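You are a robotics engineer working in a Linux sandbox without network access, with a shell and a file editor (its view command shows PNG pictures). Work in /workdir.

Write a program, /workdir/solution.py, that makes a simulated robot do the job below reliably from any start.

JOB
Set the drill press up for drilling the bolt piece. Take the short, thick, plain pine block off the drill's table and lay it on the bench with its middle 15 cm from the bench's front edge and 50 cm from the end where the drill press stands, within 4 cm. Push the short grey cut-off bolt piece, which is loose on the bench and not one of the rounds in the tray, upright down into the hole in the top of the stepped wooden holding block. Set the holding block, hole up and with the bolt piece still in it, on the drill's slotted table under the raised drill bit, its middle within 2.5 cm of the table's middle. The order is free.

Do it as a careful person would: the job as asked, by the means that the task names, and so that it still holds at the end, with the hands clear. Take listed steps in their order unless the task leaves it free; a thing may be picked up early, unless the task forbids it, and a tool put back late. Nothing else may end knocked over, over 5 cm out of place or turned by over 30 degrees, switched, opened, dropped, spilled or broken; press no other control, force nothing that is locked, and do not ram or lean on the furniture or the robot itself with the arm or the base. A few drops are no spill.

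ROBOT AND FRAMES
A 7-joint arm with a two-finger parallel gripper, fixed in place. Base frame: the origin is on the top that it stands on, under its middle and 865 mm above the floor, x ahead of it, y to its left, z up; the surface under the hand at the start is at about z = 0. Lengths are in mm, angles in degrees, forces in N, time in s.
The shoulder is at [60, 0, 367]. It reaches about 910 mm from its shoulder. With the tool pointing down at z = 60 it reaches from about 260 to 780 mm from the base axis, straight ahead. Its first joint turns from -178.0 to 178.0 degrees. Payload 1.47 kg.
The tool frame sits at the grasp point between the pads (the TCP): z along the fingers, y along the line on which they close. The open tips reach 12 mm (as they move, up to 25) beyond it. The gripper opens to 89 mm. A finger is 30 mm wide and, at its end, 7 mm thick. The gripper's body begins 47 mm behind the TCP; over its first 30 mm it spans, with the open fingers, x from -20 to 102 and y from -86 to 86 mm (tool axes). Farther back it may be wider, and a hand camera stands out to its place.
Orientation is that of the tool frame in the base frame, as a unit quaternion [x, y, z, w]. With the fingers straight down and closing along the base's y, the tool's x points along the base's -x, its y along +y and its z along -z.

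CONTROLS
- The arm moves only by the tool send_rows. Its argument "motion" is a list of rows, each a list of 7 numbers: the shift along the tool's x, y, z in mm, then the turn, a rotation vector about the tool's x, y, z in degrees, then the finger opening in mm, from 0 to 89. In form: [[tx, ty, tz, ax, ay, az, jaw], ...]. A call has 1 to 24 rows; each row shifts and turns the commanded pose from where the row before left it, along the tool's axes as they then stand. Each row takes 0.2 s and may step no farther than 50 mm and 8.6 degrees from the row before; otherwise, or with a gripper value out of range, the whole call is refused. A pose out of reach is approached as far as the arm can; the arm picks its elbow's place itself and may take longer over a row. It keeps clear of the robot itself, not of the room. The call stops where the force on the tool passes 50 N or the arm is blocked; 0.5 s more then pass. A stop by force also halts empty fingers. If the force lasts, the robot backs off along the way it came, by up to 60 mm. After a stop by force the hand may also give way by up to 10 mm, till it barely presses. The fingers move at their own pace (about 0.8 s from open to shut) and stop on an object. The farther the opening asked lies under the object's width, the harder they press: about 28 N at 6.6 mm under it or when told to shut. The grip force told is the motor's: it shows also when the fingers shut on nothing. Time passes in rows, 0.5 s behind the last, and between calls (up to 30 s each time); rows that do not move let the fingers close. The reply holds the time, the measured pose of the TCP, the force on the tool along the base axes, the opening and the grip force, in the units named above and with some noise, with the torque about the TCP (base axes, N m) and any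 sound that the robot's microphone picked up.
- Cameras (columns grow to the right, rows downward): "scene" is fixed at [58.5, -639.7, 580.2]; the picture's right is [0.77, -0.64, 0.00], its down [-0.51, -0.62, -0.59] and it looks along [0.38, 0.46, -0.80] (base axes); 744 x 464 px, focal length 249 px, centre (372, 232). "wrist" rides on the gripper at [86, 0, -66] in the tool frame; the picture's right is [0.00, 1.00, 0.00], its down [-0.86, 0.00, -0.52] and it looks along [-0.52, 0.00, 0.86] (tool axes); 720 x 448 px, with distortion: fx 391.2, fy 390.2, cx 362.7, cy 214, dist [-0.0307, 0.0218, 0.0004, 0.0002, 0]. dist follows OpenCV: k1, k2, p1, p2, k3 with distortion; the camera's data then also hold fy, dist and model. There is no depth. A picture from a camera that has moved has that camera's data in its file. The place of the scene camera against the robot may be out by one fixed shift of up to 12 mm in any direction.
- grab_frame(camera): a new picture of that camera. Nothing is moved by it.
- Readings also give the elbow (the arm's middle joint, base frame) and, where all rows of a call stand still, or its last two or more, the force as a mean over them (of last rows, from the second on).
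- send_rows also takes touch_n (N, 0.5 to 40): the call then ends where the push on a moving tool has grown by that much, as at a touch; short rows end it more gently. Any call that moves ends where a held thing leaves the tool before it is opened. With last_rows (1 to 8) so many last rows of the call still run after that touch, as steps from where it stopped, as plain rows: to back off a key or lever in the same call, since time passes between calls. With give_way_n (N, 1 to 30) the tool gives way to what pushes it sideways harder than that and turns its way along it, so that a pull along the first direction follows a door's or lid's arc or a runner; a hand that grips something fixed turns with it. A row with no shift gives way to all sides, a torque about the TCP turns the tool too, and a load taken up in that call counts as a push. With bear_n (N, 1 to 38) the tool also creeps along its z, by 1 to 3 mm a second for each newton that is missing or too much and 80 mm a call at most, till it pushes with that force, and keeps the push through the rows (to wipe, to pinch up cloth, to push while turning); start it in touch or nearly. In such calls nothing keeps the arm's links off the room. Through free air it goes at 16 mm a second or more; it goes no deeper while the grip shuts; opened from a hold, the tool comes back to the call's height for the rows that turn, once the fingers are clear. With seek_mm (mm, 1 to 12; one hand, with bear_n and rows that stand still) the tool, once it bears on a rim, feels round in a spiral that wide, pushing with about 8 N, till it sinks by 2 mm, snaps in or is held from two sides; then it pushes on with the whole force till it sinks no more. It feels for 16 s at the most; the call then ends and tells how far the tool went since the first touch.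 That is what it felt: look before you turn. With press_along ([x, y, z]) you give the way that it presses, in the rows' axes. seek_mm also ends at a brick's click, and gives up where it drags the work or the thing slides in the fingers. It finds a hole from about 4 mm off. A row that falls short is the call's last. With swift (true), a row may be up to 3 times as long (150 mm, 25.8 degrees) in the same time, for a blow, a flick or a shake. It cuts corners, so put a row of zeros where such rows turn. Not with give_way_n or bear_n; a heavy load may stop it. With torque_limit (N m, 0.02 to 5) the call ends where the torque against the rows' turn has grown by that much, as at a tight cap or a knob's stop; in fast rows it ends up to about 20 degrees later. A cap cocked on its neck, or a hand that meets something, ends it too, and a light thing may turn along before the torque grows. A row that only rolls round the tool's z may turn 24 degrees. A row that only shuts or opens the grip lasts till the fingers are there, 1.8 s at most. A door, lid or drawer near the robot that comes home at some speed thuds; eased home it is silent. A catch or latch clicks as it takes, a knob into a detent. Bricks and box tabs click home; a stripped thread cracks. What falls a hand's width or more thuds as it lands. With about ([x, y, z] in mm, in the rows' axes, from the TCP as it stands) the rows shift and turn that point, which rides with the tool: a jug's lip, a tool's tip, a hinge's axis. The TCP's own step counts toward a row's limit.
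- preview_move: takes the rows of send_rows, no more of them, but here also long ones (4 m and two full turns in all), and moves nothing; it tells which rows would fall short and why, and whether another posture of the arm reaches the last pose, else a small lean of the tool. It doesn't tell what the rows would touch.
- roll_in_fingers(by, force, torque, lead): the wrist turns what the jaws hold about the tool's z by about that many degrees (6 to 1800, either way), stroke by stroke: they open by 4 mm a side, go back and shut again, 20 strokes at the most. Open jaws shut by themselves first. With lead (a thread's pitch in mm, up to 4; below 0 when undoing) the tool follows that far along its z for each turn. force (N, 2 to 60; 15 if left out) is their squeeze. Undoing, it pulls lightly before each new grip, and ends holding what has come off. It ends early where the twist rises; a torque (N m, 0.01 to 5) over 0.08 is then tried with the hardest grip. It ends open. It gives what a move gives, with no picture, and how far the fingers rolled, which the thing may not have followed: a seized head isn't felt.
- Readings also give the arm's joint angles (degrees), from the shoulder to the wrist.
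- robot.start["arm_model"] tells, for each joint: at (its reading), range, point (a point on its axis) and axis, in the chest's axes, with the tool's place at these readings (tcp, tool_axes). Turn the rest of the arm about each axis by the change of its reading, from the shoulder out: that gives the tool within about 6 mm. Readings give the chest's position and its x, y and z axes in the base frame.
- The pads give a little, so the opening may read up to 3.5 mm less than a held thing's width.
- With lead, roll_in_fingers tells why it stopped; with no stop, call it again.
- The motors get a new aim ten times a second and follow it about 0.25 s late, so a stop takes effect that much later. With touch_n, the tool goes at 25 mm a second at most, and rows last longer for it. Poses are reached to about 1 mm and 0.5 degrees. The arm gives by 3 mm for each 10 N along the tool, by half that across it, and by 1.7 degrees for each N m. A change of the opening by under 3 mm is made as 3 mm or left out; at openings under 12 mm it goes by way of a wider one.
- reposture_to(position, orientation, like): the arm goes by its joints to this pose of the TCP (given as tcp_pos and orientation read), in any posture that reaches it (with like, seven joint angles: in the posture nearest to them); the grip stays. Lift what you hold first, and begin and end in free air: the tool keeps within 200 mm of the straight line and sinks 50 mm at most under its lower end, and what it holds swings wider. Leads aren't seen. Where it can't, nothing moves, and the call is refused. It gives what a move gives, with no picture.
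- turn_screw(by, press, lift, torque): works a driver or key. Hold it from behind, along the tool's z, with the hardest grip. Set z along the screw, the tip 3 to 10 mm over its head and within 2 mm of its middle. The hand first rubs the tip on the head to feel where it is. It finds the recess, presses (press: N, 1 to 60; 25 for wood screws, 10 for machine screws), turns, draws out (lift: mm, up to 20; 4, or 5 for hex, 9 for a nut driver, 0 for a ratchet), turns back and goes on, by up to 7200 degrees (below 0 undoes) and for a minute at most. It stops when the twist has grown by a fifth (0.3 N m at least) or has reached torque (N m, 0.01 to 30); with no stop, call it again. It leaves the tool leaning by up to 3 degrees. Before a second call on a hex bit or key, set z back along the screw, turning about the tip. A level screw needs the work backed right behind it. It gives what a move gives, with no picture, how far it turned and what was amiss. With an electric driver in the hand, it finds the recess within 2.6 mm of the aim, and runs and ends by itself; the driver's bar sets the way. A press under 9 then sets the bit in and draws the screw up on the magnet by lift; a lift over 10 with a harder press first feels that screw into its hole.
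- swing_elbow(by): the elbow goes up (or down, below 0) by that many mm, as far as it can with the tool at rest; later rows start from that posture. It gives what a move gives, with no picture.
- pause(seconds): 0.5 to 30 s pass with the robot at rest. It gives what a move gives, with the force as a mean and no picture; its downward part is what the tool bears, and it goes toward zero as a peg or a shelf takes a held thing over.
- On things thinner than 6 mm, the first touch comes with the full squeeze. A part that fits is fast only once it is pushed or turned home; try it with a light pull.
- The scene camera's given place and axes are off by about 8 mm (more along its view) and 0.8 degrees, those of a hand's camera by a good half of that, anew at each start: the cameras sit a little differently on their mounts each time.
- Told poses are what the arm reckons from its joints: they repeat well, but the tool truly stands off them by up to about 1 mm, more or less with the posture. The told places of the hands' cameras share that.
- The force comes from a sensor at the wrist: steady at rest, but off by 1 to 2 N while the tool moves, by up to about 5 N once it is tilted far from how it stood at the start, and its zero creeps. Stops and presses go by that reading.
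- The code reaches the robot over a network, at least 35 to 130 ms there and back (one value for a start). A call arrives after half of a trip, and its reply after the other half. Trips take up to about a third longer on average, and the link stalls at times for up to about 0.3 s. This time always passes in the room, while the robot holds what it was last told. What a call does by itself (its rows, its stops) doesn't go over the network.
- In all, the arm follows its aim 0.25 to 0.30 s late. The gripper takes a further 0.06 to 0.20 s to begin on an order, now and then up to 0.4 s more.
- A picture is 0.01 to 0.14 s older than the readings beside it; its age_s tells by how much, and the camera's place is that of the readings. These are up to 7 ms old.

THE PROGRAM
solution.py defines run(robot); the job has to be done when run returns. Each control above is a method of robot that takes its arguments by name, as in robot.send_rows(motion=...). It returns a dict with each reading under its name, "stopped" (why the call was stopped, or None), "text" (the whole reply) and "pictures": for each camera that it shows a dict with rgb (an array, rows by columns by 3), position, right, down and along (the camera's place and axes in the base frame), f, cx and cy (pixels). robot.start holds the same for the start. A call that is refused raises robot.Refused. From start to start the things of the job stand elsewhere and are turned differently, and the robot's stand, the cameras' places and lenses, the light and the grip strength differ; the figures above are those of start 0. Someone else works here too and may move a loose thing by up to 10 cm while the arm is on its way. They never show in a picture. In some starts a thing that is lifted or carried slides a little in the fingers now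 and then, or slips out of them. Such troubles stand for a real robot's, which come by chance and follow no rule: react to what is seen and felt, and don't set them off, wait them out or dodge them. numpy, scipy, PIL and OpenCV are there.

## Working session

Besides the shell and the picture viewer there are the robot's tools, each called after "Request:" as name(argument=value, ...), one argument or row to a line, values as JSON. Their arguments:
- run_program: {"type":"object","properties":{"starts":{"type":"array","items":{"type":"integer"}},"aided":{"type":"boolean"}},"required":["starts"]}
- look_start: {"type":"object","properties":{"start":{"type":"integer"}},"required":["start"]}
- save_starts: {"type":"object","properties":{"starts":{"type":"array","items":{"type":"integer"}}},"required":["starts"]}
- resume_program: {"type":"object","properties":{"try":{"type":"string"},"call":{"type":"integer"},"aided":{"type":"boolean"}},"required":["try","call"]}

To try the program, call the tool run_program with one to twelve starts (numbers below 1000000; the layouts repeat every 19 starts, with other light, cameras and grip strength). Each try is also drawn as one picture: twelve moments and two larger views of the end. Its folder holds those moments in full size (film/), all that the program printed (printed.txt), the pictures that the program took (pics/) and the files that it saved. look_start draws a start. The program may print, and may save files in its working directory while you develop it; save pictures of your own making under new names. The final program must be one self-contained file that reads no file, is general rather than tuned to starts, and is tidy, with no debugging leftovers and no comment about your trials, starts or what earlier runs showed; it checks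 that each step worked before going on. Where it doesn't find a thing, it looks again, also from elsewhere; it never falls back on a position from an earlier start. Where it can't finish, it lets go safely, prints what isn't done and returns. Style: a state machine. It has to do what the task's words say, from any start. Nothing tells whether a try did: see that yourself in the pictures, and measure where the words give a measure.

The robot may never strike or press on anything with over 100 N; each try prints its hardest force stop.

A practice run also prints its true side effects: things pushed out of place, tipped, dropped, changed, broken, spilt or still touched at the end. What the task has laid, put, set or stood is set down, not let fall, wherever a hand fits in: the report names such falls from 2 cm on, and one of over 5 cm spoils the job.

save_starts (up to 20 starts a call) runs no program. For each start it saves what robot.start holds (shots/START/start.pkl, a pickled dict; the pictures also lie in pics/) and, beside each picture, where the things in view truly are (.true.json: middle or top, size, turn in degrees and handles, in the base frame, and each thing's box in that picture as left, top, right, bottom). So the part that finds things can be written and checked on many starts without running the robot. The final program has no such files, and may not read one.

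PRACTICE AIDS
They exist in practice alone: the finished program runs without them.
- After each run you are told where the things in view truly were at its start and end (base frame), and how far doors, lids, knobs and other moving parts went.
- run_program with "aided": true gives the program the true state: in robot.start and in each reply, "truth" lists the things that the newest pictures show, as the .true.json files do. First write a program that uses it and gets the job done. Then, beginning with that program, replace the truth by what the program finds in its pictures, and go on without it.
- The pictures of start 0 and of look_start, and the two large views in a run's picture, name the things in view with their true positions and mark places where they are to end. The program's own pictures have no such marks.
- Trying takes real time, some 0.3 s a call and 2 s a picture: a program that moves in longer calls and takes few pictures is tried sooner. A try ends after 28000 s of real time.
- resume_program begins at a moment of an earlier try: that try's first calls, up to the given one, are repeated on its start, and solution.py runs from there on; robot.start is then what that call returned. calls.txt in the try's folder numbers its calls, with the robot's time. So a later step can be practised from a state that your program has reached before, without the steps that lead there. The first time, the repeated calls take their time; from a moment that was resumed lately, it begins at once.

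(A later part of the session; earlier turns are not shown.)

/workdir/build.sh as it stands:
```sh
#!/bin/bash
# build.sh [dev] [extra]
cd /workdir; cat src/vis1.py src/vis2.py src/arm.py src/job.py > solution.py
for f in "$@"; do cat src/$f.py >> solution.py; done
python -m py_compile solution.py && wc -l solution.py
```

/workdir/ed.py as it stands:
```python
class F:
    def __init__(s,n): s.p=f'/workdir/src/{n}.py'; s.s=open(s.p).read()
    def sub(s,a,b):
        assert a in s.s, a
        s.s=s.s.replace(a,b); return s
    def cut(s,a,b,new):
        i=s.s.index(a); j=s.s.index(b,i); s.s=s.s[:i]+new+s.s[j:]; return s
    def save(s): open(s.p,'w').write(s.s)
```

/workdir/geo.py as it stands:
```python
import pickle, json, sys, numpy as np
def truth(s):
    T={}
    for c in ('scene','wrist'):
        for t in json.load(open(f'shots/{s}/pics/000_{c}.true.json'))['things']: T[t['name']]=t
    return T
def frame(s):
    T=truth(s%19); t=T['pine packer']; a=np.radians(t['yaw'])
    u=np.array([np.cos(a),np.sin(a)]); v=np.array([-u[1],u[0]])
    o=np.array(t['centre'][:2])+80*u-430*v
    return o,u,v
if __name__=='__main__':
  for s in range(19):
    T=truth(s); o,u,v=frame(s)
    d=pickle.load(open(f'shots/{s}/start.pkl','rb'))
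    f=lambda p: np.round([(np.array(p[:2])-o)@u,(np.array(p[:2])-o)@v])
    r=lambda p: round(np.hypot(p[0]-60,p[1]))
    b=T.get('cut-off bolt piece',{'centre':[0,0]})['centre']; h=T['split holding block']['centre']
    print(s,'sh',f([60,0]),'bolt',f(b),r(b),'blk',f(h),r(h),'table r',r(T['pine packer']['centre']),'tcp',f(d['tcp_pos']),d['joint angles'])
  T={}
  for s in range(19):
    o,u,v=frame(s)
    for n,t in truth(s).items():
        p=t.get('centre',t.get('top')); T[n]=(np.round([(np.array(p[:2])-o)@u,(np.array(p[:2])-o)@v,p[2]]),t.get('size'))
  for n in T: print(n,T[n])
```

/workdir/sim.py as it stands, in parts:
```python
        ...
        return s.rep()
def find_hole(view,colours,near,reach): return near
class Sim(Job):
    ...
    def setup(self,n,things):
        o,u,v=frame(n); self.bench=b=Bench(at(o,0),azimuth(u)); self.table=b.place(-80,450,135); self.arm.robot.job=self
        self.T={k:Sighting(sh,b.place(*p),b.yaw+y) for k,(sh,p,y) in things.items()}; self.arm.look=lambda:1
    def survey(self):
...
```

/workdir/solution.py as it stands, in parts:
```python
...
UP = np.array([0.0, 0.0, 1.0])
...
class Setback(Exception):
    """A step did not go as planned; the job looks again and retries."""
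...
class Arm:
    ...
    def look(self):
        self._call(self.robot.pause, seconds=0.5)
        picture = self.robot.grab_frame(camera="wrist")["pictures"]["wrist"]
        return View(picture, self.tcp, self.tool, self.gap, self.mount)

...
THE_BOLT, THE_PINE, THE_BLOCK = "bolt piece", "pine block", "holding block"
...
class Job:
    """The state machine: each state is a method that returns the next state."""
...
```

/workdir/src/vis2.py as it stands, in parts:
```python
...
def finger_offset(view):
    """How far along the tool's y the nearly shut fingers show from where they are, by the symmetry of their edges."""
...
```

```bash
cd /workdir; python - <<'EOF'
from ed import F
f = F('job')
f.sub('''(5, 7 * UP + 4 * out)):
            hole = find_hole(arm.look(), self.colours, hole, reach)
            if hole is None:
                raise Setback("the hole is not where the holding block was")
''', '''(7, 7 * UP + 4 * out)):
            view = arm.look()
            hole = find_hole(view, self.colours, hole, reach)
            if hole is None:
                raise Setback("the hole is not where the holding block was")
            hole = hole - finger_offset(view) * view.tool[:, 1]
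''')
f.save()
EOF
cat > src/only.py <<'EOF'


_init = Job.__init__
def _pre(self, r):
    _init(self, r); self.done = {THE_PINE, THE_BLOCK}
Job.__init__ = _pre
EOF
sed -i 's/^def find_hole(view,colours,near,reach): return near/&\ndef finger_offset(v): return 0/; s/self.arm.look=lambda:1/self.arm.look=lambda:self.arm/' sim.py; python sim.py | grep -c OK; ./build.sh; cp solution.py solution_036.py; rm -rf src_036; cp -r src src_036; ./build.sh dev only
```

```text
19
1558 solution.py
1618 solution.py
```

Request:
run_program(
  starts=[73,69],
  aided=true,
)

```text
start 73: the program ran to its end; ended at 97 s after 72 calls; force stops 0; side effects: none; picture: runs/036_start73/film.png
truly, at the start (base frame, mm): pine packer middle [900.0, 230.0, 151.0], turned 0.0 degrees; cut-off bolt piece middle [615.0, -15.0, 14.0], turned -129.0 degrees; holding block bore top [715.0, -90.0, 23.0], turned 0.0 degrees; split holding block middle [710.0, -89.0, 23.0], turned 0.0 degrees; top of the drill table top [900.0, 250.0, 135.0], turned 0.0 degrees; clamp pad middle [466.0, 115.0, 12.0], slid to 0.0 (shut -34.0, open 58.0); rusty screw clamp middle [455.0, 152.0, 12.0], turned 0.0 degrees; clamp screw middle [561.0, 115.0, 13.0], turned to -0.0 degrees (shut -6120.0, open 10440.0); quill lock lever middle [853.0, 210.0, 407.0], turned to 90.0 degrees (shut 0.0, open 90.0); steel round middle [577.0, 290.0, 9.0], turned 115.0 degrees; vice screw middle [231.0, 170.0, 43.0], turned to -0.0 degrees (shut -4200.0, open 3540.0); thread tap middle [345.0, 275.0, 9.0], turned 80.0 degrees; steel round middle [591.0, 319.0, 9.0], turned 75.0 degrees; brass round middle [622.0, 313.0, 9.0], turned 160.0 degrees; stock tray middle [630.0, 310.0, 8.0], turned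 0.0 degrees; aluminium round middle [677.0, 283.0, 9.0], turned 102.0 degrees
truly, at the end (base frame, mm): pine packer middle [900.0, 230.0, 151.0], turned 0.0 degrees; cut-off bolt piece middle [712.0, -89.0, 36.0], turned -138.0 degrees; holding block bore top [712.0, -89.0, 23.0], turned 0.0 degrees; split holding block middle [707.0, -89.0, 23.0], turned 0.0 degrees; clamp screw middle [561.0, 115.0, 13.0], turned to -0.0 degrees (shut -6120.0, open 10440.0); clamp pad middle [466.0, 115.0, 12.0], slid to 0.0 (shut -34.0, open 58.0); right bench drawer middle [630.0, 1.0, -122.0], slid to 0.0 (shut 0.0, open 340.0); quill lock lever middle [853.0, 210.0, 407.0], turned to 90.0 degrees (shut 0.0, open 90.0); rusty screw clamp middle [455.0, 152.0, 12.0], turned 0.0 degrees; 9.5 mm drill bit middle [911.0, 252.0, 260.0], turned 0.0 degrees; chuck sleeve middle [911.0, 252.0, 326.0], turned to 0.0 degrees (shut -290.0, open 700.0); aluminium round middle [677.0, 283.0, 9.0], turned 102.0 degrees; chuck collar middle [911.0, 252.0, 350.0], turned to -0.0 degrees (shut 0.0, open 360.0); drill table middle [897.0, 276.0, 126.0], turned to 0.0 degrees (shut 0.0, open 60.0); steel round middle [577.0, 290.0, 9.0], turned 115.0 degrees
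truly, parts that move: clamp pad slides from -34 (shut) to 58 (open) mm: 0 at the start, 0 to 0 on the way, 0 at the end; clamp screw turns from -6120 (shut) to 10440 (open) degrees: -0 at the start, -0 to -0 on the way, -0 at the end; quill lock lever turns from 0 (shut) to 90 (open) degrees: 90 at the start, 90 to 90 on the way, 90 at the end; vice screw turns from -4200 (shut) to 3540 (open) degrees: -0 at the start, -0 to -0 on the way, -0 at the end; chuck collar turns from 0 (shut) to 360 (open) degrees: -0 at the start, -0 to -0 on the way, -0 at the end; chuck sleeve turns from -290 (shut) to 700 (open) degrees: 0 at the start, 0 to 0 on the way, 0 at the end; drill table turns from 0 (shut) to 60 (open) degrees: 0 at the start, 0 to 0 on the way, 0 at the end; belt guard lid turns from 0 (shut) to 105 (open) degrees: -0 at the start, -0 to -0 on the way, -0 at the end
The drill press is set up.

start 69: the program ran to its end; ended at 111 s after 78 calls; force stops 0; side effects: none; picture: runs/036_start69/film.png
truly, at the start (base frame, mm): pine packer middle [693.0, -367.0, 151.0], turned -45.0 degrees; cut-off bolt piece middle [254.0, -305.0, 14.0], turned -120.0 degrees; holding block bore top [317.0, -414.0, 23.0], turned -45.0 degrees; split holding block middle [313.0, -410.0, 23.0], turned -45.0 degrees; quill lock lever middle [646.0, -348.0, 407.0], turned to 90.0 degrees (shut 0.0, open 90.0); start button middle [662.0, -394.0, 424.0], slid to -0.0 (shut 0.0, open 4.0); chuck collar middle [716.0, -360.0, 350.0], turned to -0.0 degrees (shut 0.0, open 360.0); steel round middle [507.0, -97.0, 9.0], turned 70.0 degrees; chuck sleeve middle [716.0, -360.0, 326.0], turned to 0.0 degrees (shut -290.0, open 700.0); quill middle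 [716.0, -360.0, 427.0], slid to -36.0 (shut -36.0, open 14.0); steel round middle [537.0, -86.0, 9.0], turned 30.0 degrees; rusty screw clamp middle [323.0, -108.0, 12.0], turned -45.0 degrees; brass round middle [555.0, -112.0, 9.0], turned 115.0 degrees; clamp screw middle [372.0, -209.0, 13.0], turned to -0.0 degrees (shut -6120.0, open 10440.0); 9.5 mm drill bit middle [716.0, -360.0, 260.0], turned -45.0 degrees; stock tray middle [559.0, -120.0, 8.0], turned -45.0 degrees
truly, at the end (base frame, mm): pine packer middle [693.0, -367.0, 151.0], turned -45.0 degrees; cut-off bolt piece middle [317.0, -412.0, 36.0], turned -115.0 degrees; holding block bore top [317.0, -412.0, 23.0], turned -45.0 degrees; split holding block middle [313.0, -408.0, 23.0], turned -45.0 degrees; clamp screw middle [372.0, -209.0, 13.0], turned to -0.0 degrees (shut -6120.0, open 10440.0); clamp pad middle [305.0, -142.0, 12.0], slid to 0.0 (shut -34.0, open 58.0); right bench drawer middle [340.0, -339.0, -122.0], slid to 0.0 (shut 0.0, open 340.0); quill lock lever middle [646.0, -348.0, 407.0], turned to 90.0 degrees (shut 0.0, open 90.0); rusty screw clamp middle [323.0, -108.0, 12.0], turned -45.0 degrees; start button middle [662.0, -394.0, 424.0], slid to -0.0 (shut 0.0, open 4.0); 9.5 mm drill bit middle [716.0, -360.0, 260.0], turned -45.0 degrees; chuck sleeve middle [716.0, -360.0, 326.0], turned to 0.0 degrees (shut -290.0, open 700.0); speed dial middle [671.0, -413.0, 454.0], turned to -0.0 degrees (shut 0.0, open 220.0); chuck collar middle [716.0, -360.0, 350.0], turned to -0.0 degrees (shut 0.0, open 360.0); stop button middle [691.0, -419.0, 424.0], slid to -0.0 (shut 0.0, open 4.0); drill table middle [723.0, -333.0, 126.0], turned to 0.0 degrees (shut 0.0, open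 60.0)
truly, parts that move: quill lock lever turns from 0 (shut) to 90 (open) degrees: 90 at the start, 90 to 90 on the way, 90 at the end; start button slides from 0 (shut) to 4 (open) mm: -0 at the start, -0 to -0 on the way, -0 at the end; chuck collar turns from 0 (shut) to 360 (open) degrees: -0 at the start, -0 to -0 on the way, -0 at the end; chuck sleeve turns from -290 (shut) to 700 (open) degrees: 0 at the start, 0 to 0 on the way, 0 at the end; quill slides from -36 (shut) to 14 (open) mm: -36 at the start, -36 to -36 on the way, -36 at the end; clamp screw turns from -6120 (shut) to 10440 (open) degrees: -0 at the start, -0 to -0 on the way, -0 at the end; speed dial turns from 0 (shut) to 220 (open) degrees: -0 at the start, -0 to -0 on the way, -0 at the end; stop button slides from 0 (shut) to 4 (open) mm: -0 at the start, -0 to -0 on the way, -0 at the end
The drill press is set up.
```

```bash
cd /workdir; ./build.sh; cmp solution.py solution_036.py; for s in 73 69; do grep -B3 -A3 -m1 "bear_n" runs/036_start$s/trace.txt | sed 's/ \[[- 0-9]*\] *\(stopped.\{10\}\)\?.*$/ \1/' | cut -c1-110; grep "PIC.*spl" runs/036_start$s/trace.txt | tail -2 | sed 's/pin \[[^]]*\] y[-0-9]* t0//'; done
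```

```text
1558 solution.py
57 send 1  t71 [-268.8  110.9   92.1] az-8 l15 F [ 0.4  0.2 -0.3] g 9.1 27.5 
58 send 1  t72 [-268.8  110.8   92.2] az-8 l15 F [ 0.4  0.2 -0.7] g 9.1 27.9 
59 send 21 {'touch_n': 2} t74 [-268.2  110.9   86.6] az-8 l15 F [-0.2  0.3  0.3] g 9.1 28.1 stopped in row 9:
60 send 11 {'bear_n': 3} t77 [-275.6  111.2   84.4] az-8 l15 F [1.3 0.6 2.7] g 9.1 27.7 
61 send 11 {'bear_n': 3} t80 [-265.5  110.2   77.5] az-8 l-0 F [0.3 0.8 0.2] g 9.1 27.4 
62 send 2 {'touch_n': 8} t81 [-265.4  110.3   76.5] az-8 l-0 F [0.4 0.5 0.4] g 9.1 27.9 
63 send 1  t82 [-265.3  110.2   76.4] az-8 l-0 F [ 0.3  0.2 -0.4] g 18.5 0.0 
54 PIC   cut [-279.3  113.1   69. ] y-135 t15 spl [-267.3  112.2   23. ] y0 t0
72 PIC   cut [-265.3  112.2   36. ] y-138 t0 spl [-270.3  112.2   23. ] y0 t0
63 send 1  t83 [-319.8  130.1   93.4] az-58 l15 F [-0.1  0.3 -1.1] g 9.2 28.4 
64 send 1  t84 [-319.8  130.1   93.4] az-58 l15 F [ 0.   0.1 -0.9] g 9.2 28.2 
65 send 21 {'touch_n': 2} t86 [-320.   130.9   89.6] az-58 l15 F [-0.3  0.2 -0.6] g 9.2 27.5 stopped in row 7:
66 send 11 {'bear_n': 3} t89 [-327.8  132.    87.1] az-58 l16 F [ 0.5 -0.7  2.3] g 9.2 27.5 
67 send 11 {'bear_n': 3} t92 [-316.4  130.1   86. ] az-59 l0 F [-0.8  0.7  2.4] g 9.2 27.7 
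68 send 6 {'touch_n': 8} t94 [-315.7  129.8   82.2] az-59 l0 F [-0.7  0.6  6.1] g 9.2 27.9 
69 send 1  t96 [-316.   129.8   82. ] az-59 l0 F [-0.1  0.   0.3] g 18.5 0.0 
60 PIC   cut [-329.9  131.5   69. ] y-116 t16 spl [-320.1  127.2   23. ] y-45 t0
78 PIC   cut [-315.8  128.6   36. ] y-115 t0 spl [-321.5  128.6   23. ] y-45 t0
```

```bash
cd /workdir; cmp solution.py solution_036.py && awk 'length>120' solution.py | wc -l
```

```text
0
```

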